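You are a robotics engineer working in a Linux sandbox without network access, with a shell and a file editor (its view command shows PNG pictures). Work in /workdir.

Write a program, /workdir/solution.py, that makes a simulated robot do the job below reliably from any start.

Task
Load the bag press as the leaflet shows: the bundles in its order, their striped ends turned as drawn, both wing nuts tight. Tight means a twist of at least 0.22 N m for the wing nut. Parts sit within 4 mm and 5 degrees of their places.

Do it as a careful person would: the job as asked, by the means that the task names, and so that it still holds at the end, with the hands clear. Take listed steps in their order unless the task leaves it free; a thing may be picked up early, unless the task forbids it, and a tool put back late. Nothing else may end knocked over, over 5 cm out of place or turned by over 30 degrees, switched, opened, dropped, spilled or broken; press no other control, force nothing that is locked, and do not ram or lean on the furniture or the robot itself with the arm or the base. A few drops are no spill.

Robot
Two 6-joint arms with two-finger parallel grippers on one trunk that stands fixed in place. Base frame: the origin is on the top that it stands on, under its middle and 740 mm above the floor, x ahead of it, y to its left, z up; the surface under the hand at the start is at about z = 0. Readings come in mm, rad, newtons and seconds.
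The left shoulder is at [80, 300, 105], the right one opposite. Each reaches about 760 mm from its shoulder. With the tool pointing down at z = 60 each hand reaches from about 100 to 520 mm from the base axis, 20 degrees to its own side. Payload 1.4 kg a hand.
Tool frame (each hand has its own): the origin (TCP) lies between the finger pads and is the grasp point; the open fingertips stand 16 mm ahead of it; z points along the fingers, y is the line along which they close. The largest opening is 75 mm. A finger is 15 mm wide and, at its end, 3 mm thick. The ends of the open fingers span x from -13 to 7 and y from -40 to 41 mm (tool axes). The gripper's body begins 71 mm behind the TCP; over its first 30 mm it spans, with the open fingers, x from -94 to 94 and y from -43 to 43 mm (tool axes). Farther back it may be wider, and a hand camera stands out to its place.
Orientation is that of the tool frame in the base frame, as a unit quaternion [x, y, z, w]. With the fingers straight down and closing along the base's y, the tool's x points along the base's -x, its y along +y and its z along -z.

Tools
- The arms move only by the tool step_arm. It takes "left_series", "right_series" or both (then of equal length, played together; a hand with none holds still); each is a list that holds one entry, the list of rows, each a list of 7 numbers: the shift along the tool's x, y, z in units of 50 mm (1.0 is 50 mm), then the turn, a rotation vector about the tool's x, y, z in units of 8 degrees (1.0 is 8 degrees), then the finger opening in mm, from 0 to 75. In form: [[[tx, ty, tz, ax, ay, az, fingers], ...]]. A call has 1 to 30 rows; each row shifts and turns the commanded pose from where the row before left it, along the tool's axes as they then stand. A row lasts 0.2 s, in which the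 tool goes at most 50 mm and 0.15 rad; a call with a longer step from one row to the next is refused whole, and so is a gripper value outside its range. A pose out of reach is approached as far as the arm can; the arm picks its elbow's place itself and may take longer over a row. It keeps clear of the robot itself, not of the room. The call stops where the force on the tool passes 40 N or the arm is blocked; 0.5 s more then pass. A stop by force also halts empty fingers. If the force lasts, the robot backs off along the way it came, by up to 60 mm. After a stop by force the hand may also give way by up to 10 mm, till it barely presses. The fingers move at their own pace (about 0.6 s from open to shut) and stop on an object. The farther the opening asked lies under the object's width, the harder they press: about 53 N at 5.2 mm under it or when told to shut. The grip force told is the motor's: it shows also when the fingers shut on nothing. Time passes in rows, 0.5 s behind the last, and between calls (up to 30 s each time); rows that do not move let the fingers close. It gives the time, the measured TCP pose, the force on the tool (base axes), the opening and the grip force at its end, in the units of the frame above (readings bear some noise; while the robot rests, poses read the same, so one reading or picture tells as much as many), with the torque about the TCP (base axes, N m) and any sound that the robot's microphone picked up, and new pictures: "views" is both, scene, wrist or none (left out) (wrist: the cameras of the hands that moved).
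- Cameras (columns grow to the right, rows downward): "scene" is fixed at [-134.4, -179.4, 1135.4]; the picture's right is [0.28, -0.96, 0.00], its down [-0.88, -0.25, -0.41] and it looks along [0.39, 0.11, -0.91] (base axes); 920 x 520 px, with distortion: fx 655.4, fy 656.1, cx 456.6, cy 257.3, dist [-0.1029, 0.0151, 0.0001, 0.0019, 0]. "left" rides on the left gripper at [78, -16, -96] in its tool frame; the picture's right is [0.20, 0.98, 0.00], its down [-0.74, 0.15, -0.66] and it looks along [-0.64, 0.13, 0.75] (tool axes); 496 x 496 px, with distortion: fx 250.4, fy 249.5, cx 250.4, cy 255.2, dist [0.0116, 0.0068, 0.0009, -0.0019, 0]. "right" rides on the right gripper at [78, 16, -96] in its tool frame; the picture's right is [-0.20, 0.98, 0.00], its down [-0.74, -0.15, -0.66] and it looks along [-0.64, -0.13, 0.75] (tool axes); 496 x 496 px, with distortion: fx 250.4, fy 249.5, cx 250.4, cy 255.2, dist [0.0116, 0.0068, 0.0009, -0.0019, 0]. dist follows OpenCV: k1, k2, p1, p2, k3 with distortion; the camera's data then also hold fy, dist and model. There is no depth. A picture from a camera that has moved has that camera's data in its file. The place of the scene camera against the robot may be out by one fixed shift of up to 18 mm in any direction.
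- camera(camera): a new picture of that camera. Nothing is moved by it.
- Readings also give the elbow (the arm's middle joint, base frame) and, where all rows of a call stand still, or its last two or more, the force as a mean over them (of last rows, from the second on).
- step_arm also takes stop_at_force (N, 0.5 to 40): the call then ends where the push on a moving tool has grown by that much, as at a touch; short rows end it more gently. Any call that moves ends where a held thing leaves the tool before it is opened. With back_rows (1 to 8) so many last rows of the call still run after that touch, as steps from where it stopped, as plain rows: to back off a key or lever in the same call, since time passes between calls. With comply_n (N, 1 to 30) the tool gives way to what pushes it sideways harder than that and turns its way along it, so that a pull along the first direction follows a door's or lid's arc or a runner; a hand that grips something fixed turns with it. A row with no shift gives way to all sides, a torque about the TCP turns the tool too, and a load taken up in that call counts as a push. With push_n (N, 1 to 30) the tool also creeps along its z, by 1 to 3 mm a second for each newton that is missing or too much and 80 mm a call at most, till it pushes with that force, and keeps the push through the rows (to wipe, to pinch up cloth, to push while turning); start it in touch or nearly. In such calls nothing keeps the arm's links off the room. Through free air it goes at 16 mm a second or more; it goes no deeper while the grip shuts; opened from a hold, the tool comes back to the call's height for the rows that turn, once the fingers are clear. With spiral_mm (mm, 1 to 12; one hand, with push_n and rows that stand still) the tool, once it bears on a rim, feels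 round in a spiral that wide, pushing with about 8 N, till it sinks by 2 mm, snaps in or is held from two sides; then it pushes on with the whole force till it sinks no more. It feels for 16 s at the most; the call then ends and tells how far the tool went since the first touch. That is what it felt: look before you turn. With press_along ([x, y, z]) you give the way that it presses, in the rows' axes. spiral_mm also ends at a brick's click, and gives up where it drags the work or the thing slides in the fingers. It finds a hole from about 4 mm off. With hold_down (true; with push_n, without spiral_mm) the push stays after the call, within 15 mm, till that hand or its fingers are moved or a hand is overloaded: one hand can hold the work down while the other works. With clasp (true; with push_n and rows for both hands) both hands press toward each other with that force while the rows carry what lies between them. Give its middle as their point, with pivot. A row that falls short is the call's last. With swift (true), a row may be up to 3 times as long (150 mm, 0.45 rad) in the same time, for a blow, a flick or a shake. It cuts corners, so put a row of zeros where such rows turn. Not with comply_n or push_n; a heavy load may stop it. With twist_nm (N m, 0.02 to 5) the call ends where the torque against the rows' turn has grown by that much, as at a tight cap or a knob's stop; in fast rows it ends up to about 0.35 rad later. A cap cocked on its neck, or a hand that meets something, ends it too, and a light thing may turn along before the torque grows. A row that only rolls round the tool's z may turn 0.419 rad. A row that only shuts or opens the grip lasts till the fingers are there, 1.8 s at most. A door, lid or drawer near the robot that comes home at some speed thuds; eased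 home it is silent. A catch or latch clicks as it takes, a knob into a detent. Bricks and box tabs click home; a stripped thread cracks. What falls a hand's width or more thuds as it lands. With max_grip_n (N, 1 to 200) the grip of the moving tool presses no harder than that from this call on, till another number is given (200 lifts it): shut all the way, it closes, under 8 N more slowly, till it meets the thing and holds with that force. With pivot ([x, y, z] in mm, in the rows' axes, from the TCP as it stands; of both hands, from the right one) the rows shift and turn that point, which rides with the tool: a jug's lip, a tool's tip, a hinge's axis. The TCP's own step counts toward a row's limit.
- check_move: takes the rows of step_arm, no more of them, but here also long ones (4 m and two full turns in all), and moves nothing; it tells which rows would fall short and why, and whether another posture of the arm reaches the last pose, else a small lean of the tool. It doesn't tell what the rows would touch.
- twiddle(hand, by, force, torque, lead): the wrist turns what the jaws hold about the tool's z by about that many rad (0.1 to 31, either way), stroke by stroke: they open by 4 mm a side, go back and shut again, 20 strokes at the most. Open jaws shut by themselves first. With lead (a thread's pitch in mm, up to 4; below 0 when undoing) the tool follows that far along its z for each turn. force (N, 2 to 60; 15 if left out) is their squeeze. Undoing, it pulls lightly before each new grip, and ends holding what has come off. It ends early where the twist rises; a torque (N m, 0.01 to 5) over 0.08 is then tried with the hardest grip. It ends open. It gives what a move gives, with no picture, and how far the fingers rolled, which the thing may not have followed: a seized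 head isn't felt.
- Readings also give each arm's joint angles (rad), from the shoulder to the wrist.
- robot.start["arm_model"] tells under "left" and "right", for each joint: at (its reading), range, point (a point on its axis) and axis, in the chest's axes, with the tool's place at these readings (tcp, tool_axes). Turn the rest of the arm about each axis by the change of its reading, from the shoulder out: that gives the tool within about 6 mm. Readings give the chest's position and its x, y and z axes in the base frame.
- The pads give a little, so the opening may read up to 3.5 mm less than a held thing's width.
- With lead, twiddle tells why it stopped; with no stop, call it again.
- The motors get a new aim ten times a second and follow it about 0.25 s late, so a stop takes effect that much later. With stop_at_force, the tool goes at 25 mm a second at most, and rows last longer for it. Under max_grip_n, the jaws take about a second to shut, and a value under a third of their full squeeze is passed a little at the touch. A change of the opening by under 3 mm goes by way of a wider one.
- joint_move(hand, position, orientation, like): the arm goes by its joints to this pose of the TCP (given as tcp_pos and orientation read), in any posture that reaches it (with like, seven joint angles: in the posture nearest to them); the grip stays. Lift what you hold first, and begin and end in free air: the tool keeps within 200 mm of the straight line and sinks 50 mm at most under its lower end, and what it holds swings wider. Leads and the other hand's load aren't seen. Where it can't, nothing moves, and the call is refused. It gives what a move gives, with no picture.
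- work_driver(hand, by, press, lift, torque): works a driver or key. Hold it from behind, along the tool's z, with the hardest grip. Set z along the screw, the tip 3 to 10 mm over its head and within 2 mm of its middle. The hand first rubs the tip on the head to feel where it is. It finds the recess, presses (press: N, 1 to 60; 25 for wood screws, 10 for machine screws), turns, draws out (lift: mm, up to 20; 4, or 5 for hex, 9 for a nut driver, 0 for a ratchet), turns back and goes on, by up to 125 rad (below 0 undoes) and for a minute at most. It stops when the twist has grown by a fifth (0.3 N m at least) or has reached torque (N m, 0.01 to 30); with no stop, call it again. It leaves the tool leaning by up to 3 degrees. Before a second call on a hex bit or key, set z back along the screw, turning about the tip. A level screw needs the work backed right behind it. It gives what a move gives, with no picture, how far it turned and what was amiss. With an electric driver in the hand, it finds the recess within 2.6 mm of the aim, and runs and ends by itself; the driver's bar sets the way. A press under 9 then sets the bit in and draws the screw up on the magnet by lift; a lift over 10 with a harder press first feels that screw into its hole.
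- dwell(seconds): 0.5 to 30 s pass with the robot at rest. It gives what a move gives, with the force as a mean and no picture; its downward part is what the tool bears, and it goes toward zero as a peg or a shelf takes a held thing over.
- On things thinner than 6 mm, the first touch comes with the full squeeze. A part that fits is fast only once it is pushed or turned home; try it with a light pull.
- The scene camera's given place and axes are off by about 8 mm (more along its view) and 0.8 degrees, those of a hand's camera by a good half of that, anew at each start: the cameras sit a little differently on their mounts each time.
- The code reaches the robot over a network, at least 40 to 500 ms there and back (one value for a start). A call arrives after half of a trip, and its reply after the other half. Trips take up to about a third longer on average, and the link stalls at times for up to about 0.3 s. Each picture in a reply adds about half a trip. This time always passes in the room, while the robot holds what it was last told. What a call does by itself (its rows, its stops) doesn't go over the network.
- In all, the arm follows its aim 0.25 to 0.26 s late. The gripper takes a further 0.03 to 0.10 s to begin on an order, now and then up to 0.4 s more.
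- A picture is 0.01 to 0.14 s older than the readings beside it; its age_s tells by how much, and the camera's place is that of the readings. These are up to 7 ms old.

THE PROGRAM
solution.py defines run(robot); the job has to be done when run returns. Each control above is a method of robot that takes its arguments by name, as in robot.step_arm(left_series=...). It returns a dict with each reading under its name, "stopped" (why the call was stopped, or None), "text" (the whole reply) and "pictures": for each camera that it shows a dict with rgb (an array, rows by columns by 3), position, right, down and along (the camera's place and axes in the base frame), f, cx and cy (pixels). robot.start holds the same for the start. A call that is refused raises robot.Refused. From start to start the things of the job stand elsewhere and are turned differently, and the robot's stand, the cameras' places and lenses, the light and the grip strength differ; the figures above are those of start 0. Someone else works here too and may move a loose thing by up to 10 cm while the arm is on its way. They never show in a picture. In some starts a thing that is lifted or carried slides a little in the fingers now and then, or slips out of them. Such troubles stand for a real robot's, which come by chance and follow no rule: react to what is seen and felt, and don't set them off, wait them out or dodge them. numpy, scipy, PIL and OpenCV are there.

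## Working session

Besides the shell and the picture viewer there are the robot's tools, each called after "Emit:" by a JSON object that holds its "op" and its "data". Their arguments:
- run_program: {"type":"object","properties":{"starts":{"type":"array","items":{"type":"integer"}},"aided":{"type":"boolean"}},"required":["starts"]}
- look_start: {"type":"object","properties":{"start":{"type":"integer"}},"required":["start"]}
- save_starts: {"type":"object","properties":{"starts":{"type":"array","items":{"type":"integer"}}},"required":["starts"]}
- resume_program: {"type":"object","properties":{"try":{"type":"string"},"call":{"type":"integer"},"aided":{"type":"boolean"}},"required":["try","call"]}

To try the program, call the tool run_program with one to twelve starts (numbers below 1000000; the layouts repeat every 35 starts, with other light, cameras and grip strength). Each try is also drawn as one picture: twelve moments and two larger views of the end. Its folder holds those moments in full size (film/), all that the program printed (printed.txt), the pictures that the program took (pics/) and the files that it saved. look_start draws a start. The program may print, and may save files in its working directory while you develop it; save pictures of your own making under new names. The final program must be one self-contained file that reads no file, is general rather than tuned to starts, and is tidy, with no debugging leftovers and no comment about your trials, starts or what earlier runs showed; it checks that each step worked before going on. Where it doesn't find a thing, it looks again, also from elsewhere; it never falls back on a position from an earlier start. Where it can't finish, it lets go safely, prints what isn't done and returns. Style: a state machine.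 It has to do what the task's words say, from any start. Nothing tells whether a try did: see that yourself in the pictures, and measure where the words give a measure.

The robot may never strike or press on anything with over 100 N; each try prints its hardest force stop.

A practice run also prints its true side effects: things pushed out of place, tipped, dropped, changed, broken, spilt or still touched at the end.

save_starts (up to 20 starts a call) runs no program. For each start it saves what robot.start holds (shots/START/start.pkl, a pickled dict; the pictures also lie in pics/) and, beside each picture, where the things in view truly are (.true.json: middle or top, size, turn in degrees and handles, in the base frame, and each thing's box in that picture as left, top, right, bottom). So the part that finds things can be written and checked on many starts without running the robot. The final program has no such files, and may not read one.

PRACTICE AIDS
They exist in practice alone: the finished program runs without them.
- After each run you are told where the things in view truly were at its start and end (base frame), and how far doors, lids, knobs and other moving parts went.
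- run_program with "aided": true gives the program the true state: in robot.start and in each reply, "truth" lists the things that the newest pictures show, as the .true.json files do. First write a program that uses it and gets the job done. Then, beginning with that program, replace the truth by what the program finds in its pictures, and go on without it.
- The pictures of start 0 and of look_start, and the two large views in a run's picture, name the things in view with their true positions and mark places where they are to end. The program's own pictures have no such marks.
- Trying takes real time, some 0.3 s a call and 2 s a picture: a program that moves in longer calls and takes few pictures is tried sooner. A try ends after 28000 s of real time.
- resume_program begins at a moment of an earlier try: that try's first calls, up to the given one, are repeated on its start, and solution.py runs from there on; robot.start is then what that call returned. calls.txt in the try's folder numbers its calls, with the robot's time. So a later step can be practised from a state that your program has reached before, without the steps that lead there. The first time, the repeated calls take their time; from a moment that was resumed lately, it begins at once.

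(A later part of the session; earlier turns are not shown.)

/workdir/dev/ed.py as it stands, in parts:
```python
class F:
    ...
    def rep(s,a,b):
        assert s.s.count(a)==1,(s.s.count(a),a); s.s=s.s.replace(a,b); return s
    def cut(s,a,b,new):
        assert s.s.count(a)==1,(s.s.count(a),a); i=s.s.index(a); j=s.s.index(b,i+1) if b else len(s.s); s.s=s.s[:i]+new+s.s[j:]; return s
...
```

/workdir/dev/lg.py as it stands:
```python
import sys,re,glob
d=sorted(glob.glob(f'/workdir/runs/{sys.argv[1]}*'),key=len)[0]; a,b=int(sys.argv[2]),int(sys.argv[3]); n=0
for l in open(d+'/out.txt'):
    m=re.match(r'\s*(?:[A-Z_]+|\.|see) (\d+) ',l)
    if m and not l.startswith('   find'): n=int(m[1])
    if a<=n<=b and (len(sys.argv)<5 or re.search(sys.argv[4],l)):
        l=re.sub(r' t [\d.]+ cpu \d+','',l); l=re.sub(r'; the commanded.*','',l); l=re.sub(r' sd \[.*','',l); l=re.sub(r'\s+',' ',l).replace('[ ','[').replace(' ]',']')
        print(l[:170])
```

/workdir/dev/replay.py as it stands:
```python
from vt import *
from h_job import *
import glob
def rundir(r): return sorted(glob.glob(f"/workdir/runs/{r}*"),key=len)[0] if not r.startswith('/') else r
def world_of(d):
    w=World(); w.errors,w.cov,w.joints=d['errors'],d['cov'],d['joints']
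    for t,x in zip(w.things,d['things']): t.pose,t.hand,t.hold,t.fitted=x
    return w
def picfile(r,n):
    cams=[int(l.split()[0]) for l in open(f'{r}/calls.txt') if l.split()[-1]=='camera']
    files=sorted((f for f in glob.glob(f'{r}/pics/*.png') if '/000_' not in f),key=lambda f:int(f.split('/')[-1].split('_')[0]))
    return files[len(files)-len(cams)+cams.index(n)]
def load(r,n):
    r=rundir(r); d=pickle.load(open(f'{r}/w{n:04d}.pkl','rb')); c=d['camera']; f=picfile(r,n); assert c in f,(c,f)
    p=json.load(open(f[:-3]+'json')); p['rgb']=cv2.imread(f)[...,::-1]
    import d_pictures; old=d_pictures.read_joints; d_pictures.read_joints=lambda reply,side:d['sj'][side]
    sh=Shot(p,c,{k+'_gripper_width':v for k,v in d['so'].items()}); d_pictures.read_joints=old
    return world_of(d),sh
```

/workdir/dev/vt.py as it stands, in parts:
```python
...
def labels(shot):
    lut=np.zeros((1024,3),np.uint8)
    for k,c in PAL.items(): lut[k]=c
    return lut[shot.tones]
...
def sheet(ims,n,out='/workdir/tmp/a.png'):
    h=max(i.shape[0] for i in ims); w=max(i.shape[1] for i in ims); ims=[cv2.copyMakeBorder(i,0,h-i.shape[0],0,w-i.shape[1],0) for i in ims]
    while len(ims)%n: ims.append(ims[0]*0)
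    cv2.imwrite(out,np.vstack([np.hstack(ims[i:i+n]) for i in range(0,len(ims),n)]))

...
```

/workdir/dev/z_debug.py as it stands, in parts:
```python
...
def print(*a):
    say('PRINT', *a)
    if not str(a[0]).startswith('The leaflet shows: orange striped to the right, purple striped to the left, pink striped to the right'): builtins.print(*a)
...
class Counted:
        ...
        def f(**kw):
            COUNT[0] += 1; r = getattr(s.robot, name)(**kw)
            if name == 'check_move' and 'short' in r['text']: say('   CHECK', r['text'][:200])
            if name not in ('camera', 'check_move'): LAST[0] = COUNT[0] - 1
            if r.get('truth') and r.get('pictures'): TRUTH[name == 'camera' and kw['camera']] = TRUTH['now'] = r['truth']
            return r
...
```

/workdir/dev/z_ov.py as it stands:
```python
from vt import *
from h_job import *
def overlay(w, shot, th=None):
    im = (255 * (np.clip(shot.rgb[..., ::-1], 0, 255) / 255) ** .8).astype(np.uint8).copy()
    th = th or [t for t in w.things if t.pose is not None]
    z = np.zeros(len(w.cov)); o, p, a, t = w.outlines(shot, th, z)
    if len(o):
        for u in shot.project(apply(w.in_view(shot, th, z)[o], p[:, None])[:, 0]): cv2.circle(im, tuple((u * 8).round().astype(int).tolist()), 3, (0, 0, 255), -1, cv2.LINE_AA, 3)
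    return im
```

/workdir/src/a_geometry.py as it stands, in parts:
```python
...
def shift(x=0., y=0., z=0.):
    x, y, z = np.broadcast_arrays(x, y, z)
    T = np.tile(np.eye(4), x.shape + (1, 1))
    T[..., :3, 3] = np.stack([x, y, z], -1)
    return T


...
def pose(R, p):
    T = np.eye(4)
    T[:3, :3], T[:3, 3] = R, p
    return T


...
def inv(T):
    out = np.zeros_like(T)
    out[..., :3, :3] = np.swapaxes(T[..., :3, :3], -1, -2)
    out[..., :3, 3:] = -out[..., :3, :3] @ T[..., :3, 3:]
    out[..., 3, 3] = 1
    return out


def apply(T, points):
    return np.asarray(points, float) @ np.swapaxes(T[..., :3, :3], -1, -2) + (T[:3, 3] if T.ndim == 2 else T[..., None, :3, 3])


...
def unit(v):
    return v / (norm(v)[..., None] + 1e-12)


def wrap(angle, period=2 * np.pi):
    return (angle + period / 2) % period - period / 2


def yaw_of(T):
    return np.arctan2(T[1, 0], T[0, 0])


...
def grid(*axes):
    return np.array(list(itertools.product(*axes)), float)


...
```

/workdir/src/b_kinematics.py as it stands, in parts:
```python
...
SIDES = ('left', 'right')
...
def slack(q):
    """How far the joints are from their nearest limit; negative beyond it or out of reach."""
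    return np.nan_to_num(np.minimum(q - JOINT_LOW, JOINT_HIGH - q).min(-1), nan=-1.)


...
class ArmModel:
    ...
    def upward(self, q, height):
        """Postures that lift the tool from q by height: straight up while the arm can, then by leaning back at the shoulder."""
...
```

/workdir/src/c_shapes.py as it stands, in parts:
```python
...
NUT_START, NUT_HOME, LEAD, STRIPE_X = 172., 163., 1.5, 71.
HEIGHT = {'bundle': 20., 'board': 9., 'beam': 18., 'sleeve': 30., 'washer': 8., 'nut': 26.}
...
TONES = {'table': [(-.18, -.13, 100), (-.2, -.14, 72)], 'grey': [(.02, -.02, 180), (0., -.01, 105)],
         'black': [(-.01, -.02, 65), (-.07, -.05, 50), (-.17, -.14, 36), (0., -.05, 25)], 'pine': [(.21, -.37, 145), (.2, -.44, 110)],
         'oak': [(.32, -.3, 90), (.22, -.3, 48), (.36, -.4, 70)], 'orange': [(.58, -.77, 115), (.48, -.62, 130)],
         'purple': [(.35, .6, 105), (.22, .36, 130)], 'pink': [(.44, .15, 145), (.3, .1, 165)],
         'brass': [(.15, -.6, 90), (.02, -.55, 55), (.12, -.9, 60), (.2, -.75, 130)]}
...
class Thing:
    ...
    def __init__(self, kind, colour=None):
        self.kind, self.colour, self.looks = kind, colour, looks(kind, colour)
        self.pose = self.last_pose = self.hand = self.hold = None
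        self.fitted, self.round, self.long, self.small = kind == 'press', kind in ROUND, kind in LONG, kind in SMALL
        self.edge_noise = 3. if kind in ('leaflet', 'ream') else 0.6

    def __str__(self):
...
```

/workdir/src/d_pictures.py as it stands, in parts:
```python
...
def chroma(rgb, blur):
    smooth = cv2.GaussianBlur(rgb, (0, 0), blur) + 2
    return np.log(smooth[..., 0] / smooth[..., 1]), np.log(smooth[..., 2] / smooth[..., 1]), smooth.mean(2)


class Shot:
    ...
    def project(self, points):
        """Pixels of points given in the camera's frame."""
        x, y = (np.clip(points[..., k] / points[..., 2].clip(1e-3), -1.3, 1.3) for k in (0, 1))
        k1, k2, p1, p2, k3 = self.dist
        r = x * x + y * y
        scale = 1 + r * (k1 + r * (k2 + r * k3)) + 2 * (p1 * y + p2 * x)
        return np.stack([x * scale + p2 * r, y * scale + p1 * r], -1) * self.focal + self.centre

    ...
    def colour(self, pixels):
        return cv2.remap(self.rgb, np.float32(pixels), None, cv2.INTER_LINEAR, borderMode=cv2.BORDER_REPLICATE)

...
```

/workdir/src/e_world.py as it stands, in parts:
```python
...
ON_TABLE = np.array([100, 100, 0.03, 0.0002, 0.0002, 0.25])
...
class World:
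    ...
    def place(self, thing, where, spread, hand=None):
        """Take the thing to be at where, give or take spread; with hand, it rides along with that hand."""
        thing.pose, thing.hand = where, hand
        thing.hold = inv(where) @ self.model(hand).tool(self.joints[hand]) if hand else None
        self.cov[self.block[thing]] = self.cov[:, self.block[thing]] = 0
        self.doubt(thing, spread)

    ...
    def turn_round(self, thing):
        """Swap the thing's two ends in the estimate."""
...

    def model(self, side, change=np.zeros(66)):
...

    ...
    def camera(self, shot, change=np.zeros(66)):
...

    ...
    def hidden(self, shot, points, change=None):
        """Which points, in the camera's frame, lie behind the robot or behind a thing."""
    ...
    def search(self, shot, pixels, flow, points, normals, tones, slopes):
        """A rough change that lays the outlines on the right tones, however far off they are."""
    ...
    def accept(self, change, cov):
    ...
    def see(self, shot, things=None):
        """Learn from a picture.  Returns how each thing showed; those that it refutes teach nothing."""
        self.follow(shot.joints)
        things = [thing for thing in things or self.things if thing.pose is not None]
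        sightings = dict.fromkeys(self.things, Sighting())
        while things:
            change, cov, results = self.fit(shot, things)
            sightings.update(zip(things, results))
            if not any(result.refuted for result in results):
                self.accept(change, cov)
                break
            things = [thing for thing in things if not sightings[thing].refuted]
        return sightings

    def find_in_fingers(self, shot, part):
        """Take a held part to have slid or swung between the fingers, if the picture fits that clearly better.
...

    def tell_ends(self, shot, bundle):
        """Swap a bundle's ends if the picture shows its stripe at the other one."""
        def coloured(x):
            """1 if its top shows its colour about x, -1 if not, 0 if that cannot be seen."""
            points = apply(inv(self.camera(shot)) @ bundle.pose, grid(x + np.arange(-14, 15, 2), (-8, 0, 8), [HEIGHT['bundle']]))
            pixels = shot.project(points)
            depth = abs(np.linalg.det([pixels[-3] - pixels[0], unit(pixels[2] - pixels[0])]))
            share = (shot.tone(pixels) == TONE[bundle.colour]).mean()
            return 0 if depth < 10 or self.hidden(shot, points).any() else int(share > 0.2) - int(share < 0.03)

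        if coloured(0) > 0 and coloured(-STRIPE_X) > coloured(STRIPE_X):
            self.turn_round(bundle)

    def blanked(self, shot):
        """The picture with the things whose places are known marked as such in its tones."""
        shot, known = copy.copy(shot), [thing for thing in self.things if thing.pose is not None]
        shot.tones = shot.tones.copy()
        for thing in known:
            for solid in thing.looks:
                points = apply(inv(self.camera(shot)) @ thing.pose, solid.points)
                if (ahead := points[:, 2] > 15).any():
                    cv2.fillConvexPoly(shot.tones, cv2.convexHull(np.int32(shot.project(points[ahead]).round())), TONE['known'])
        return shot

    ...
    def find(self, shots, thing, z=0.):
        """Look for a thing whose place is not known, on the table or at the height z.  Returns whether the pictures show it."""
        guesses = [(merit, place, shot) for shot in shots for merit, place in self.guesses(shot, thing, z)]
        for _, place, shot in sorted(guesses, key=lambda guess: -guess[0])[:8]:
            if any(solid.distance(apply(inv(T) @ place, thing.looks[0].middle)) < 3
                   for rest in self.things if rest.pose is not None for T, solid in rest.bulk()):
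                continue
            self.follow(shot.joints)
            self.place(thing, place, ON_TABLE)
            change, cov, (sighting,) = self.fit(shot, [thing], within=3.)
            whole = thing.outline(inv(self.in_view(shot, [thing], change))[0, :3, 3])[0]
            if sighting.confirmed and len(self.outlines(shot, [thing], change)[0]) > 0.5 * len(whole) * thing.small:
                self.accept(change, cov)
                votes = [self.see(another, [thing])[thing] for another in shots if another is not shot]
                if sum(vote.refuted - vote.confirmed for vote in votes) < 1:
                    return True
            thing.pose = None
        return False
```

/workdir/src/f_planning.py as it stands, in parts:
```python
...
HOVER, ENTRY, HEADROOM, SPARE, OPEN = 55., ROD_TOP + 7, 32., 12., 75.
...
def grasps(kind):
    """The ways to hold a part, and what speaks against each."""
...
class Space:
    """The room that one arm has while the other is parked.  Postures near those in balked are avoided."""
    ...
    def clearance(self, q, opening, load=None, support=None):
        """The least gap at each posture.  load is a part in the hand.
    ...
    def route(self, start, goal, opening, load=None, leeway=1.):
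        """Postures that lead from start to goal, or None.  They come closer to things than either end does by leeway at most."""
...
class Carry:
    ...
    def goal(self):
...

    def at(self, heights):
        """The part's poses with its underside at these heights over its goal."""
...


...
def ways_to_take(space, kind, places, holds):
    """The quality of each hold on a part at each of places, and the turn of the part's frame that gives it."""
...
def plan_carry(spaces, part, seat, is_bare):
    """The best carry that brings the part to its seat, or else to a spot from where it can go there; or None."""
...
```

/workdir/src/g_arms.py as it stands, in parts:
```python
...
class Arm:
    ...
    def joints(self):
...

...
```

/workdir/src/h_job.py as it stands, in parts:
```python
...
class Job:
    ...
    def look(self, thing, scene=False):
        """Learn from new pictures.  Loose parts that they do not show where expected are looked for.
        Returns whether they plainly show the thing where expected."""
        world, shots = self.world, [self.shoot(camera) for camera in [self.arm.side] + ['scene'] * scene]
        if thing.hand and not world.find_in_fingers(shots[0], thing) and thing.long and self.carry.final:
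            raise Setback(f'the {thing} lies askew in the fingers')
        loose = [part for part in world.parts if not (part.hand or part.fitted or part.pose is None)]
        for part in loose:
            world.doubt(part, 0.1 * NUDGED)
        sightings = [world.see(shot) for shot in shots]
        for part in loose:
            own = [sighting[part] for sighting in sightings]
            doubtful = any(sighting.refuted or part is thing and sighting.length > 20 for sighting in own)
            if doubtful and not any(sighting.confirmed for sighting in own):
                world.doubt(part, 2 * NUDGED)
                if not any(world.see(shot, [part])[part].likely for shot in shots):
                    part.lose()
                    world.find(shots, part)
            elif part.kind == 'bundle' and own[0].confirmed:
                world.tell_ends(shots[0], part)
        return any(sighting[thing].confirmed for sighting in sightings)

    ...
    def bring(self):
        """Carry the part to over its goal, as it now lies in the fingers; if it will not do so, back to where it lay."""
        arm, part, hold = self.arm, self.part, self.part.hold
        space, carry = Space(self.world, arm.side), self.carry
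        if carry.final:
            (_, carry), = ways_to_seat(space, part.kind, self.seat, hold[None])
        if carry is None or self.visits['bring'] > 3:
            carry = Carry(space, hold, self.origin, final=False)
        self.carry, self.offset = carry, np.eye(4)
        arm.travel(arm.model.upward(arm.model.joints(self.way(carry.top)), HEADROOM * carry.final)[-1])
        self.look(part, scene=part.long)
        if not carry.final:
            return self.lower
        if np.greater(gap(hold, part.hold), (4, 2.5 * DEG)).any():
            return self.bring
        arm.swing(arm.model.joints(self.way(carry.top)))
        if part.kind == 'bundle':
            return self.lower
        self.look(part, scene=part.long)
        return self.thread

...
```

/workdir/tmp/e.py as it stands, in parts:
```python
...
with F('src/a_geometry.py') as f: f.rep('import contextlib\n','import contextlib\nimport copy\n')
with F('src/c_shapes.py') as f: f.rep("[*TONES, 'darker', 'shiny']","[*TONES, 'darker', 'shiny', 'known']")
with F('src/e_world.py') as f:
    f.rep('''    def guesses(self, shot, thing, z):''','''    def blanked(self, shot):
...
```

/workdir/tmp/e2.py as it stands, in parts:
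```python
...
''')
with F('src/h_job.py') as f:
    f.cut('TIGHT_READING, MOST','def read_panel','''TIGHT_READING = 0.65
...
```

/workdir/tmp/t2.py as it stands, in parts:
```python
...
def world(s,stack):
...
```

```bash
cd /workdir && python dev/lg.py 039_start53 440 530 'APPROACH|carry|Setback|TAKE|SEARCH|INSPECT|NEXT|find' | cut -c1-150 | head -20; grep -n "find washer" runs/039_start53/out.txt | head; for s in 25 27 30; do grep -B14 -A3 "missed the nut" runs/039_start$s/out.txt | head -19 | cut -c1-180 | sed 's/  */ /g; s/ sd .*//'; echo; done
```

```text
INSPECT 453 sleeve [332.7 -416. 126.1] rel [114.8 0.4 126. -0. 0. 129.5] true [330.0, -415.0, 141.0] -40.0 0 126.0 
NEXT_STEP 453 sleeve [332.7 -416. 126.1] rel [114.8 0.4 126. -0. 0. 129.5] true [330.0, -415.0, 141.0] -40.0 0 126.0 
APPROACH 453 washer [240.9 -295.7 0.] rel [-5.7 -91.3 -0. -0. 0. 38.8] true [239.0, -295.0, 4.0] 4.0 0 0.0 
 carry right True [5.4 -0. -18.9 -31.1 0. 176.4] [332.1 -186.3 156.1] roll 0 
TAKE 464 washer [241.3 -296. 0.] rel [-5.3 -90.8 -0. -0. 0. 38.8] true [239.0, -295.0, 4.0] 4.0 0 0.0 
INSPECT 489 washer [332.1 -187.4 156.3] rel [-113.9 0.1 156.2 -0. 0. 59.4] true [330.0, -186.0, 160.0] 26.0 0 156.0 
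NEXT_STEP 489 washer [332.1 -187.4 156.3] rel [-113.9 0.1 156.2 -0. 0. 59.4] true [330.0, -186.0, 160.0] 26.0 0 156.0 
PRINT Setback in plan: no hand can fetch the washer 
SEARCH 491 
PRINT Setback in plan: no hand can fetch the washer 
SEARCH 495 
PRINT Setback in plan: no hand can fetch the washer 
SEARCH 498 
PRINT Setback in plan: no hand can fetch the washer 
SEARCH 501 
PRINT Setback in plan: no hand can fetch the washer 
SEARCH 504 
PRINT Setback in plan: no hand can fetch the washer 
SEARCH 507 
PRINT Setback in plan: no hand can fetch the washer 
 . 829 l 3 at [347.7 -6.5 163.3] lag [1.3 2.6 0.3] F [-5.3 0.7 -0.4] Mz 0.36 w 20.0 
 . 830 l 3 at [347.6 -6.3 163.3] lag [1.3 2.7 0.3] F [-6.2 3.4 -1.3] Mz 0.4 w 19.8 
 . 831 l 3 at [347.5 -6.3 163.1] lag [1.1 2.8 0.1] F [-4.7 2.9 -0.6] Mz 0.25 w 19.8 
 . 832 l 3 at [348.1 -5.7 163.2] lag [1.5 3.4 0.1] F [-6.1 2.6 -0.7] Mz 0.11 w 19.5 
 . 833 l 3 at [348. -5.6 163.4] lag [1.5 3.5 0.3] F [-4.2 3.2 -0.8] Mz 0.04 w 19.5 
 . 834 l 3 at [348. -5.8 163.1] lag [1.5 3.1 0.1] F [-5.7 3.1 0.5] Mz 0.02 w 19.2 
 . 835 l 3 at [348.3 -5.3 163.3] lag [1.7 3.6 0.3] F [ 2.2 -0.7 3.2] Mz 0.02 w 18.7 
 . 836 l 3 at [347.8 -5.5 163.2] lag [1.3 3.3 0.2] F [-5.4 2.9 -1.4] Mz 0.05 w 18.7 
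 . 837 l 3 at [349.2 -4.6 163.1] lag [2.6 4.3 0.1] F [-6. 2.2 -0.4] Mz 0.25 w 18.5 
 . 838 l 4 at [351.6 0.3 185.5] lag [2.7 2.8 0.1] F [ 1.6 -1.8 1.8] Mz 0.06 w 67.9 
REGRIP 838 t 1167.9 cpu 72 nut [347. -9.1 163.1] rel [114.8 -0.1 163. 0. 0. 138.6] true [330.0, -15.0, 176.0] -27.0 0 163.0
 see 839 left 7 nut?(172,0.28,0.00) [-0.2 0.5 0. -0.1 -0. 6.1]
 . 840 l 12 at [341.1 -5.7 186. ] lag [ 1.3 -0.6 -0. ] F [-0.7 1.9 -1.4] Mz -0.03 w 67.9 
 . 841 l 4 at [338.6 -3.6 183.7] lag [-1.1 1.5 -2.2] F [-1. -1.8 2.4] Mz 0.0 w 18.7 
PRINT Setback in regrip: the fingers missed the nut
RECOVER 841 t 1173.4 cpu 72 nut [346.5 -8.9 163.1] rel [114.6 -0.6 163.1 0. -0.1 144.8] true [330.0, -15.0, 176.0] -93.0 0 162.0
 . 843 l 4 at [339.6 -4.8 184.7] lag [-0. 0.4 -1.2] F [-1.7 2.7 -1.7] Mz -0.01 w 68.4 
 . 844 l 7 at [340.5 -6.2 240.8] lag [ 0.9 -1.1 -0.1] F [-2.7 4.2 -3.6] Mz -0.01 w 68.4 

STROKE 789 t 1200.7 cpu 66 nut [326.7 11. 169.4] rel [-115.1 0. 169.4 -0. 0. 52.5] true [330.0, 15.0, 182.0] -37.0 0 169.0
 . 790 r 13 at [325.6 11.1 169.6] lag [-0.4 1.2 1.8] F [-1. -4.9 0.8] Mz 0.08 w 52.4 
 . 791 r 4 at [318.4 14.2 193.5] lag [-0.3 0.9 2.2] F [ 0.2 -0.4 -0.5] Mz 0.01 w 68.3 
REGRIP 791 t 1206.1 cpu 66 nut [326.7 10.9 169.6] rel [-115. 0. 169.6 -0. 0. -24.4] true [330.0, 15.0, 182.0] -37.0 0 169.0
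 see 792 right 10 bea?(620,0.19,0.06) nut(301,0.76,0.00) was?(106,0.12,0.00) sle?(136,0.47,0.00) [-0. -0.1 -0.1 0. -0. 0.5]
 . 793 r 15 at [326.1 2. 191.7] lag [ 0.3 -0.3 1.7] F [-2.7 -1. -1.4] Mz -0.08 w 68.3 
 . 794 r 4 at [326.1 2.1 191.3] lag [-0.5 0.6 1.8] F [-0.8 -0.5 0.7] Mz -0.11 w 18.6 
STROKE 794 t 1212.1 cpu 66 nut [326.6 11. 169.5] rel [-115.1 -0.1 169.5 0. 0. -23.9] true [330.0, 15.0, 182.0] -114.0 0 169.0
 . 795 r 18 at [326.3 12.5 168.6] lag [0.1 1.6 1.4] F [-0.1 -2.6 -0.3] Mz 0.12 w 18.6 
 . 796 r 4 at [317. 14.5 190.6] lag [-0.6 1.3 1.5] F [-1. -4.2 -2.4] Mz 0.04 w 68.0 
REGRIP 796 t 1218.1 cpu 66 nut [326.7 10.9 168.6] rel [-115. -0. 168.7 -0. 0. -125.7] true [330.0, 15.0, 182.0] -114.0 0 169.0
 see 797 right 10 bea?(627,0.21,0.05) nut?(200,0.34,0.00) was?(105,0.19,0.00) [-0. 0.1 0. -0. 0. 7.1]
 . 798 r 12 at [323.2 4.1 193.6] lag [0.2 1.3 1.8] F [1.1 2.4 1.7] Mz -0.07 w 68.0 
 . 799 r 4 at [321.7 2.2 192.9] lag [-1.2 -0.6 1.1] F [-2.4 -3.8 0.7] Mz 0.0 w 18.4 
PRINT Setback in regrip: the fingers missed the nut
RECOVER 799 t 1223.5 cpu 66 nut [326.6 10.8 168.7] rel [-114.9 -0.1 168.7 -0. 0. -118.7] true [330.0, 15.0, 182.0] 142.0 0 169.0
 . 801 r 4 at [321.6 3.7 192.6] lag [-1.4 0.8 0.7] F [ 0.8 -0.5 0.2] Mz 0.05 w 67.8 
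 . 802 r 7 at [322.6 4.5 248.2] lag [-0.1 1.4 1.4] F [-2.5 -1.2 -3.9] Mz -0.01 w 67.8 
--

 . 886 l 3 at [315.9 116.2 162.8] lag [0.2 2.1 0.2] F [-4.6 0.9 0.1] Mz 0.45 w 19.9 
 . 887 l 3 at [316.3 116.7 162.7] lag [0.6 2.7 0.1] F [-3.2 0.4 0.4] Mz 0.4 w 19.9 
 . 888 l 3 at [315.9 116.2 162.8] lag [0.1 2.2 0.2] F [-2.2 0.9 -1.3] Mz 0.39 w 19.8 
 . 889 l 3 at [315.9 116.1 162.7] lag [0.2 2.1 0.1] F [-3.8 1.4 0.7] Mz 0.32 w 19.8 
 . 890 l 3 at [316.6 116.6 162.6] lag [0.8 2.5 0. ] F [-4.6 0.6 0.1] Mz 0.3 w 19.7 
 . 891 l 3 at [316.4 116.2 162.6] lag [0.5 2.1 0.1] F [-3.6 0.6 -0.1] Mz 0.25 w 19.6 
 . 892 l 3 at [316.5 116.5 162.6] lag [0.6 2.3 0.1] F [-5.5 1.9 -0.5] Mz 0.21 w 19.4 
 . 893 l 3 at [317. 116.8 162.8] lag [1.2 2.5 0.2] F [-4.3 1.7 -0.1] Mz 0.18 w 19.2 
 . 894 l 3 at [317.2 117.1 162.8] lag [1.4 2.8 0.2] F [-5.1 2.6 0.2] Mz 0.14 w 19.0 
 . 895 l 4 at [319.3 120. 184.9] lag [1.6 1.1 0.2] F [-2.3 1.2 -1.7] Mz 0.03 w 67.7 
REGRIP 895 t 1351.7 cpu 71 nut [316.1 113.6 163. ] rel [-115. -0.2 163. -0. -0. -34.7] true [330.0, 115.0, 176.0] 164.0 0 163.0
 see 896 left 8 bea?(430,0.43,0.00) nut!(172,0.41,0.26) [0. 0. 0. 0. 0. 0.]
 . 897 l 11 at [313.4 115.8 185.9] lag [ 1.6 -0.6 -0.2] F [ 2.4 -1.9 1.9] Mz -0.09 w 67.7 
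 . 898 l 4 at [313.4 116.1 185.7] lag [ 1.6 -0.3 -0.4] F [-1.7 1.7 -0.3] Mz -0.05 w 19.0 
PRINT Setback in regrip: the fingers missed the nut
RECOVER 898 t 1357.0 cpu 72 nut [316.1 113.6 163. ] rel [-115. -0.2 163. -0. -0. -34.7] true [330.0, 115.0, 176.0] 91.0 0 163.0
 . 900 l 4 at [313. 115.7 185.8] lag [ 1.2 -0.7 -0.3] F [0.8 0.2 0.2] Mz -0.03 w 67.7 
 . 901 l 7 at [313.5 116.1 241.9] lag [ 1.7 -0.3 0.9] F [-4.7 2.7 -4.5] Mz 0.02 w 67.7 
```

```bash
cd /workdir/dev && cat > x15.py <<'P'
from replay import *
from z_ov import overlay
ims=[]
for n in (57,70,105):
    w,sh=load('039_start28',n); ims+=[overlay(w,sh),labels(sh)]
    if n==57:
        b=w.parts[0]
        for x in (0,71,-71,40):
            px=sh.project(apply(inv(w.camera(sh))@b.pose,[[x,0,20]])); print(x,px,sh.colour(px[None])[0],[c[int(px[0,1].clip(0,495)),int(px[0,0].clip(0,495))] for c in chroma(sh.rgb,.8)])
sheet([cv2.resize(i,None,fx=.75,fy=.75,interpolation=cv2.INTER_AREA) for i in ims[::2]+ims[1::2]],3)
P
OMP_NUM_THREADS=1 python x15.py
```

```text
0 [[238.69 269.85]] [[100.01  55.61  26.53]] [np.float32(0.56567574), np.float32(-0.69231117), np.float32(62.37814)]
71 [[256.98 173.98]] [[200.21 152.45 103.73]] [np.float32(0.26909462), np.float32(-0.37611917), np.float32(154.07869)]
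-71 [[224.46 343.83]] [[158.08 157.86 155.18]] [np.float32(0.0014998388), np.float32(-0.015225032), np.float32(156.54295)]
40 [[248.38 219.18]] [[188.82 187.92 186.04]] [np.float32(0.00224505), np.float32(-0.009891213), np.float32(190.5708)]
```

View /workdir/tmp/a.png

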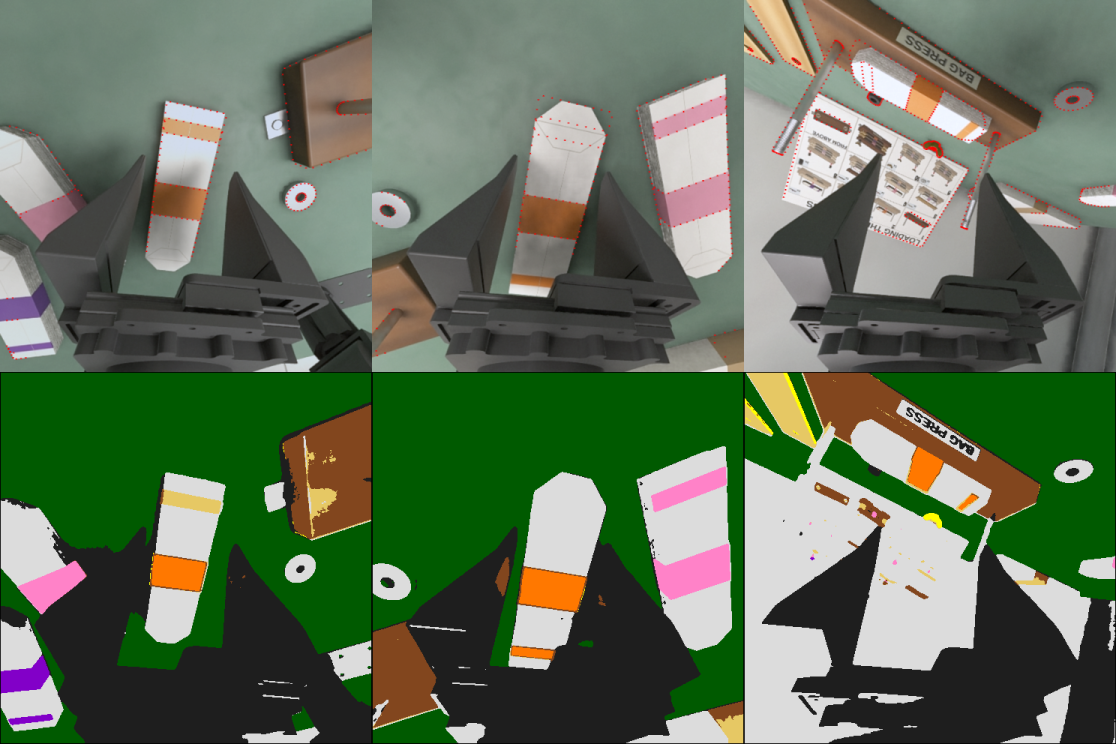

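```bash
cd /workdir && cat > tmp/e1.py <<'P'
import sys; sys.path.insert(0,'dev')
from ed import F
with F('src/e_world.py') as f:
    f.cut('    def tell_ends(', '    def blanked(', '''    def tell_ends(self, shot, bundle):
        """Add up what the pictures say about a bundle's striped end, and swap its ends when most of that is against."""
        def striped(x):
            """2 if its top shows a stripe about x, -1 if it is plain there, 0 if that cannot be told."""
            points = apply(inv(self.camera(shot)) @ bundle.pose, grid(x + np.arange(-16, 17, 2), (-8, 0, 8), [HEIGHT['bundle']]))
            pixels, hue = shot.project(points).reshape(-1, 3, 2), np.array(TONES[bundle.colour][0][:2])
            if abs(np.linalg.det([pixels[-1, 0] - pixels[0, 0], unit(pixels[0, 2] - pixels[0, 0])])) < 12 or self.hidden(shot, points).any():
                return 0
            colours = np.log(shot.colour(pixels).mean(1) + 2)
            tint = (colours[:, ::2] - colours[:, 1:2]) @ hue / (hue @ hue)
            tint = np.sort(tint)[-3] - np.median(tint)
            return 2 * int(tint > 0.2) - int(tint < 0.08)

        bundle.sureness = min(bundle.sureness + striped(STRIPE_X) - striped(-STRIPE_X), 5)
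        if bundle.sureness < 0:
            self.turn_round(bundle)
            bundle.sureness *= -1

''')
    f.rep('''                self.accept(change, cov)
                break
            things = [thing''','''                self.accept(change, cov)
                for thing in things:
                    if thing.kind == 'bundle' and sightings[thing].likely and not thing.hand:
                        self.tell_ends(shot, thing)
                break
            things = [thing''')
    f.rep('''            self.place(thing, place, ON_TABLE)
''','''            self.place(thing, place, ON_TABLE)
            thing.sureness = 0
''')
with F('src/c_shapes.py') as f:
    f.rep("        self.edge_noise = 3. if kind in ('leaflet', 'ream') else 0.6\n","        self.edge_noise, self.sureness = 3. if kind in ('leaflet', 'ream') else 0.6, 0\n")
with F('src/h_job.py') as f:
    f.rep('''            elif part.kind == 'bundle' and own[0].confirmed:
                world.tell_ends(shots[0], part)
''','')
    f.rep('''                    if part.kind == 'bundle':
                        self.world.tell_ends(shot, part)
''','')
P
python tmp/e1.py; cd dev; cat > t_ends.py <<'P'
from replay import *
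import re,collections
C=collections.Counter()
def te(w,sh,b):
    b.sureness=2; y=yaw_of(b.pose); _te(w,sh,b); v=(b.sureness if abs(wrap(yaw_of(b.pose)-y))<1 else -b.sureness)-2
    if abs(wrap(yaw_of(b.pose)-y))>1: w.turn_round(b)
    C[sh.camera=='scene',v]+=1
    if v<0: print('against',cur,b,v,sh.camera,b.fitted)
_te=World.tell_ends; World.tell_ends=te
for r in sys.argv[1:]:
    d=rundir(r); ns=sorted(int(f[-8:-4]) for f in glob.glob(d+'/w*.pkl'))
    for n in ns[3:70]:
        try: w,sh=load(r,n)
        except Exception as e: continue
        cur=r,n
        if w.press.pose is not None: w.see(sh)
for k in sorted(C): print(k,C[k],end='; ')
P
export OMP_NUM_THREADS=1; (python t_ends.py 039_start{25,26,27,28,30,31,34,53} 037_start9 > ../tmp/o1.txt 2>&1 &  python t_ends.py 038_start{3,10,16,21,23,33,37} 037_start{15,117} > ../tmp/o2.txt 2>&1; wait); cat ../tmp/o1.txt ../tmp/o2.txt | cut -c1-400 | head -50
```

```text
against ('039_start28', 60) orange bundle -1 left False
against ('039_start28', 66) orange bundle -1 left False
against ('039_start28', 70) orange bundle -1 left False
against ('039_start28', 77) orange bundle -1 left False
against ('039_start28', 101) orange bundle -3 left True
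against ('039_start28', 105) orange bundle -3 left False
(False, -3) 2; (False, -1) 4; (False, 0) 200; (False, 1) 98; (False, 2) 131; (False, 3) 74; (True, 0) 114; (True, 1) 11; (True, 2) 38; (True, 3) 226; against ('038_start10', 34) orange bundle -3 right False
against ('038_start10', 36) orange bundle -1 right False
against ('038_start10', 45) orange bundle -2 left False
against ('038_start10', 47) orange bundle -1 left False
against ('038_start10', 60) orange bundle -1 left False
against ('038_start10', 64) orange bundle -1 left False
(False, -3) 1; (False, -2) 1; (False, -1) 4; (False, 0) 206; (False, 1) 97; (False, 2) 158; (False, 3) 80; (True, 0) 199; (True, 1) 64; (True, 2) 36; (True, 3) 112; 
```

```bash
cd /workdir/dev && cat > x15.py <<'P'
from replay import *
w,sh=load('039_start53',492)
for t in w.parts[6:]: print(t,t.fitted,None if t.pose is None else t.pose[:3,3])
print(w.press.pose[:3,3])
w,sh=load('039_start28',105); w.see(sh); b=w.parts[0]; b.fitted=False
if abs(wrap(yaw_of(b.pose)-yaw_of(w.press.pose)))<1: w.turn_round(b)
seat=w.press.pose@shift(z=30); sp={s:Space(w,s,b) for s in SIDES}
c=plan_carry(sp,b,seat,lambda p:(p[...,0]>60)&(p[...,0]<640)&(abs(p[...,1])<620)); print(c and (c.side,c.final,c.goal[:3,3]))
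holds,faults=grasps('bundle')
for s in SIDES: print(s,ways_to_take(sp[s],'bundle',b.pose[None],holds)[0].max())
if c:
    space=sp[c.side]; start,goal=space.model.joints(np.array([shift(z=HOVER)@b.pose,c.at(c.top)])@c.hold); b.hold=c.hold
    print(space.clearance(np.array([start,goal]),52,b),slack(start),space.route(start,space.model.upward(goal,HEADROOM)[-1],52,b))
P
OMP_NUM_THREADS=1 python x15.py
```

```text
Traceback (most recent call last):
  File "/workdir/dev/x15.py", line 2, in <module>
    w,sh=load('039_start53',492)
         ~~~~^^^^^^^^^^^^^^^^^^^
  File "/workdir/dev/replay.py", line 14, in load
    r=rundir(r); d=pickle.load(open(f'{r}/w{n:04d}.pkl','rb')); c=d['camera']; f=picfile(r,n); assert c in f,(c,f)
                               ~~~~^^^^^^^^^^^^^^^^^^^^^^^^^^
FileNotFoundError: [Errno 2] No such file or directory: '/workdir/runs/039_start53/w0492.pkl'
```

```bash
cd /workdir/dev && ls ../runs/039_start53/w04[89]*; python lg.py 038_start10 50 70 'APPROACH' | cut -c1-150; sed -i 's/load(.039_start53.,492)/load("039_start53",int(sorted(glob.glob("..\/runs\/039_start53\/w*.pkl"))[-1][-8:-4]))/' x15.py; OMP_NUM_THREADS=1 python x15.py
```

```text
../runs/039_start53/w0483.pkl
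../runs/039_start53/w0485.pkl
../runs/039_start53/w0489.pkl
../runs/039_start53/w0493.pkl
../runs/039_start53/w0496.pkl
../runs/039_start53/w0499.pkl
APPROACH 57 orange bundle [252.3 362. -0.] rel [-314.3 -28.4 -0. -0. 0. 83.3] true [252.0, 363.0, 10.0] 174.0 0 0.0 
APPROACH 65 orange bundle [251.9 362.1 -0.] rel [-314.4 -28.9 -0. -0. -0. -95.8] true [252.0, 363.0, 10.0] 174.0 0 0.0 
nut False [566.39 -98.38  -0.  ]
nut False [ 187.23 -408.37    0.01]
washer False [ 558.51 -256.09    0.  ]
washer True [ 332.09 -187.37  156.28]
sleeve True [ 332.78 -416.2   125.95]
sleeve True [ 332.6  -185.68  126.04]
[ 332.1  -301.31    0.06]
('left', True, array([327.66, 155.23,  30.04]))
left 0.8976711141023631
right 0.571264497521595
[9.02 8.89] 0.12192411064858466 None
```

```bash
cd /workdir && python - <<'P'
import glob,re
n=0
for f in sorted(glob.glob('runs/03[2-9]*/out.txt')):
    L=open(f).read().split('\n'); n+=sum(l.startswith('TAKE') for l in L)>3
    for i,l in enumerate(L):
        if 'left the tool' in l and l.startswith('PRINT'):
            tk=next(x for x in L[i::-1] if x.startswith('TAKE')); k=sum(x.startswith('TAKE') for x in L[:i])
            at=next(x for x in L[i::-1] if x.startswith('     .')); nx=next((x for x in L[i:] if x.startswith('APPROACH')),'')
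            g=lambda s:re.sub(r'\s+',' ',s)
            print(f[5:-8],k,g(re.search(r'cpu \d+ (.*?\])',tk)[1]),l.split()[3],g(re.search(r'at (\[.*?\])',at)[1]),'->',nx.split('true')[-1] if nx else None)
print(n)
P
```

```text
034_start4 2 board [ 21.6 -171.8 -0. ] take: [ 21.5 -158.1 54.7] ->  [29.0, -157.0, 5.0] 176.0 0 0.0
035_start13 9 washer [ 229.6 -136.6 0. ] bring: [ 227.6 -137.7 52.8] ->  [244.0, -193.0, 4.0] 120.0 180 0.0
035_start17 15 nut [214.4 174.2 0.1] bring: [247.7 137. 204.7] -> None
037_start11 1 orange bundle [387.8 417.9 -0. ] take: [389.5 416.5 54.4] ->  [393.0, 409.0, 10.0] -10.0 0 0.0
037_start11 11 washer [436.6 31.8 -0. ] bring: [438.1 31.5 56.5] ->  [452.0, 2.0, 4.0] -118.0 180 0.0
037_start15 2 board [ 396.4 -196.8 -0. ] take: [ 402.2 -200.7 54.6] ->  [406.0, -205.0, 5.0] -5.0 0 0.0
037_start15 12 washer [111.7 -29.2 0. ] bring: [113.3 -29.2 54.8] ->  [122.0, -32.0, 4.0] -114.0 0 0.0
037_start33 3 purple bundle [248.4 292.3 -0. ] bring: [252.1 231.8 55.6] ->  [254.0, 253.0, 10.0] 122.0 0 0.0
037_start7 2 board [ 372.5 -210.7 -0. ] take: [ 372.8 -209.7 52.6] ->  [329.0, -313.0, 5.0] 0.0 0 0.0
039_start26 3 purple bundle [227.2 138.4 -0. ] bring: [208.9 122.7 172.9] ->  [264.0, 243.0, 10.0] -28.0 0 0.0
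039_start26 6 board [ 388.9 -316. 0. ] take: [ 389.5 -316.6 52.8] ->  [407.0, -303.0, 5.0] 2.0 0 0.0
039_start26 15 nut [109.3 162.3 0. ] bring: [206.1 107.8 135.3] ->  [196.0, 151.0, 13.0] -148.0 0 0.0
039_start31 3 purple bundle [397.7 226.5 -0. ] take: [396.3 227.1 50.5] ->  [412.0, 230.0, 10.0] -5.0 0 0.0
37
```

```bash
cd /workdir && python dev/lg.py 039_start34 85 200 'APPROACH|carry|TAKE|BRING|THREAD|SLID|UNSEEN|\. [0-9]+ r 5 |see' | sed -n '/board/,$p' | cut -c1-150 | head -48;  python dev/lg.py 039_start34 365 400 'APPROACH|carry|TAKE|BRING|THREAD|RECOVER|SLID|UNSEEN' | cut -c1-150
```

```text
APPROACH 94 board [336.8 -219.8 0.] rel [220.4 2.2 -0. -0. -0. -89.6] true [333.0, -219.0, 5.0] 0.0 0 0.0 
 carry right True [49. 0. -19.3 -49.4 -0. -172.1] [334.4 0.6 50.] roll 0 
 see 98 right 4 boa(440,1.00,0.00) [0.2 -0.2 -0. -0. -0. -0.2] 
 see 99 scene 15 boa(131,0.86,0.00) [-0.1 0.1 0. 0. -0. 0.] 
 see 102 right 4 boa(477,1.00,0.00) [-0. -0.1 0. 0. -0. 0.] 
 see 110 right 3 pre!(168,0.57,0.21) boa(467,1.00,0.00) [-0.2 -0.1 -0. -0. -0. -0.] 
TAKE 110 board [336.9 -219.5 -0.] rel [220. 2.5 -0. -0. -0. -89.7] true [333.0, -219.0, 5.0] 0.0 0 0.0 
 . 112 r 5 at [336.5 -221.6 51.7] lag [-0.4 -2.2 -3.4] F [-0.3 0.5 -3.7] Mz -0.03 w 53.0 
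 SLID 113 [-0.7 1.9 10.4 0.1 -4.5 0.8] 
 see 113 right 3 pre?(166,0.78,0.14) boa(371,0.78,0.06) [0.6 -0. 0. -0. 0. 0.] 
 see 114 scene 14 boa!(103,0.23,0.38) [-0. 0. -0. -0. -0. 0.] 
BRING 114 board [336.2 -223.8 62.4] rel [224.3 1.6 62.3 -3.5 -3.8 -88.9] true [332.0, -221.0, 56.0] 0.0 0 51.0 
 see 116 right 2 boa(370,0.57,0.06) [0.3 -0.1 0.1 -0.1 -0. 0.] 
 see 117 scene 12 boa?(60,0.39,0.00) [0.6 0. -0. -0. 0. 0.] 
 SLID 119 [2. 0. -9.6 -0.1 2.4 0.1] 
 see 119 right 3 boa(399,0.67,0.00) [-0.4 0. 0.1 -0.1 -0.1 0.] 
 see 120 scene 13 boa(65,0.70,0.00) [-0.4 0.1 0.2 -0.1 -0. 0.] 
THREAD 120 board [336.4 -1.5 175.] rel [2. 2. 175. -0.3 2. -0.2] true [329.0, 0.0, 181.0] 89.0 1 176.0 
 . 126 r 5 at [333.7 -0.1 170.5] lag [0.5 -1.2 -1.2] F [4.2 4.2 3.4] Mz 0.06 w 53.0 
 see 127 right 2 boa(409,0.65,0.00) [-0.1 0. 0.1 -0. -0.1 0.] 
 see 128 scene 13 boa(55,1.00,0.00) [-0.3 -0. -0. 0.1 -0. -0.] 
 . 129 r 5 at [334.1 -0.2 161.6] lag [0.8 -1.6 -1.7] F [4.1 4.4 3.6] Mz 0.05 w 53.0 
 SLID 130 [1.5 -2. 5.6 -0.3 -4. -1.1] 
 see 130 right 3 pre?(30,0.00,0.00) boa(355,1.00,0.00) [-1.2 -0. 0. 0. -0.1 0.] 
 see 131 scene 13 boa(54,1.00,0.00) [-0.4 0. 0. -0. -0. 0.] 
 . 132 r 5 at [336.8 0.6 181.9] lag [1.1 0.3 -1.4] F [4. 5.2 2.3] Mz -0.04 w 53.0 
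 . 141 r 5 at [336.2 0.3 174.7] lag [1.3 -0.5 4.8] F [1.7 1.2 9.8] Mz -0.01 w 53.0 
 see 142 right 3 boa(378,0.98,0.00) [0.2 -0. 0.5 -0. -0.3 -0.] 
 see 143 scene 12 boa(78,0.77,0.00) [-0.5 0. 0.1 -0. -0. 0.] 
 . 151 r 5 at [334.6 2.1 169.1] lag [0.2 -0.9 -3.4] F [4.9 3.1 2.1] Mz 0.02 w 53.0 
 see 152 right 2 boa(376,0.98,0.00) [0. -0. 0. 0. -0.1 0.] 
 see 153 scene 13 boa(71,0.95,0.00) [-0.1 -0. -0. 0. 0. -0.] 
 . 154 r 5 at [335.1 1.5 161.5] lag [0.7 -1.3 -3.8] F [2.6 2.8 1.5] Mz -0.01 w 53.0 
 see 155 right 4 boa(368,1.00,0.00) [-0. -0. 0. 0. -0. 0.] 
 see 156 scene 13 boa(77,0.95,0.00) [-0.2 0. 0. -0. -0. 0.] 
 . 165 r 5 at [334.1 2.8 134.4] lag [-0.8 -2.6 1.2] F [1.6 -1. 10.8] Mz -0.04 w 53.0 
 see 166 right 3 pre?(92,0.00,0.00) pur?(24,0.00,0.00) boa(359,1.00,0.00) [0. -0. 0.4 0. -0.3 0.] 
 see 167 scene 13 boa(79,0.78,0.00) [0.4 0. 0.1 -0. 0. 0.] 
 . 178 r 5 at [335.6 2. 131.7] lag [-2.6 -3.8 -3.1] F [0.7 0.2 3.6] Mz -0.1 w 53.0 
 SLID 179 [0.5 -0.1 1.2 0. -1.4 -0.] 
 see 179 right 2 pre?(107,0.07,0.00) boa(358,1.00,0.00) [-0.1 -0. 0. 0. -0. 0.] 
 see 180 scene 13 boa(75,0.91,0.00) [-0.3 0. 0. 0. -0. -0.] 
 . 191 r 5 at [334.7 3.2 134.8] lag [-4.7 -7.6 -0.4] F [0.4 -5.7 13.4] Mz 0.05 w 53.0 
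 see 192 right 3 pre?(92,0.00,0.00) boa(349,0.98,0.00) [-0. -0. 0.2 0. -0.2 0.] 
 see 193 scene 13 boa(75,0.91,0.00) [0.6 0. 0.1 -0. 0. 0.] 
 SLID 372 [0. -0.1 0.5 -0. -1. -0.1] 
RECOVER 373 board [335.3 2. 135.8] rel [-1.7 1.3 135.7 0.1 -0. 0.1] true [331.0, 1.0, 140.0] 90.0 1 136.0 
BRING 375 board [338.3 3.5 178.7] rel [-3.2 4.3 178.7 1.7 0.5 0.5] true [331.0, 1.0, 140.0] 90.0 1 136.0 
APPROACH 384 board [341.9 -216.1 -0.1] rel [216.5 7.9 -0.1 -0.1 -0.1 -88.8] true [338.0, -216.0, 5.0] 1.0 0 0.0 
 carry right True [53.2 0. -19.1 -55.3 -0. -170.3] [334. 0.4 50.] roll 0 
TAKE 396 board [342.4 -216.4 -0.1] rel [216.8 8.4 -0.2 -0.1 -0.1 -89.] true [338.0, -216.0, 5.0] 1.0 0 0.0 
 SLID 399 [-1.7 1.3 8.8 -0.1 -3.8 0.9] 
BRING 400 board [342.6 -218.7 58.3] rel [219.2 8.6 58.2 -3.5 -3.8 -87.7] true [337.0, -216.0, 54.0] 1.0 1 47.0 
```

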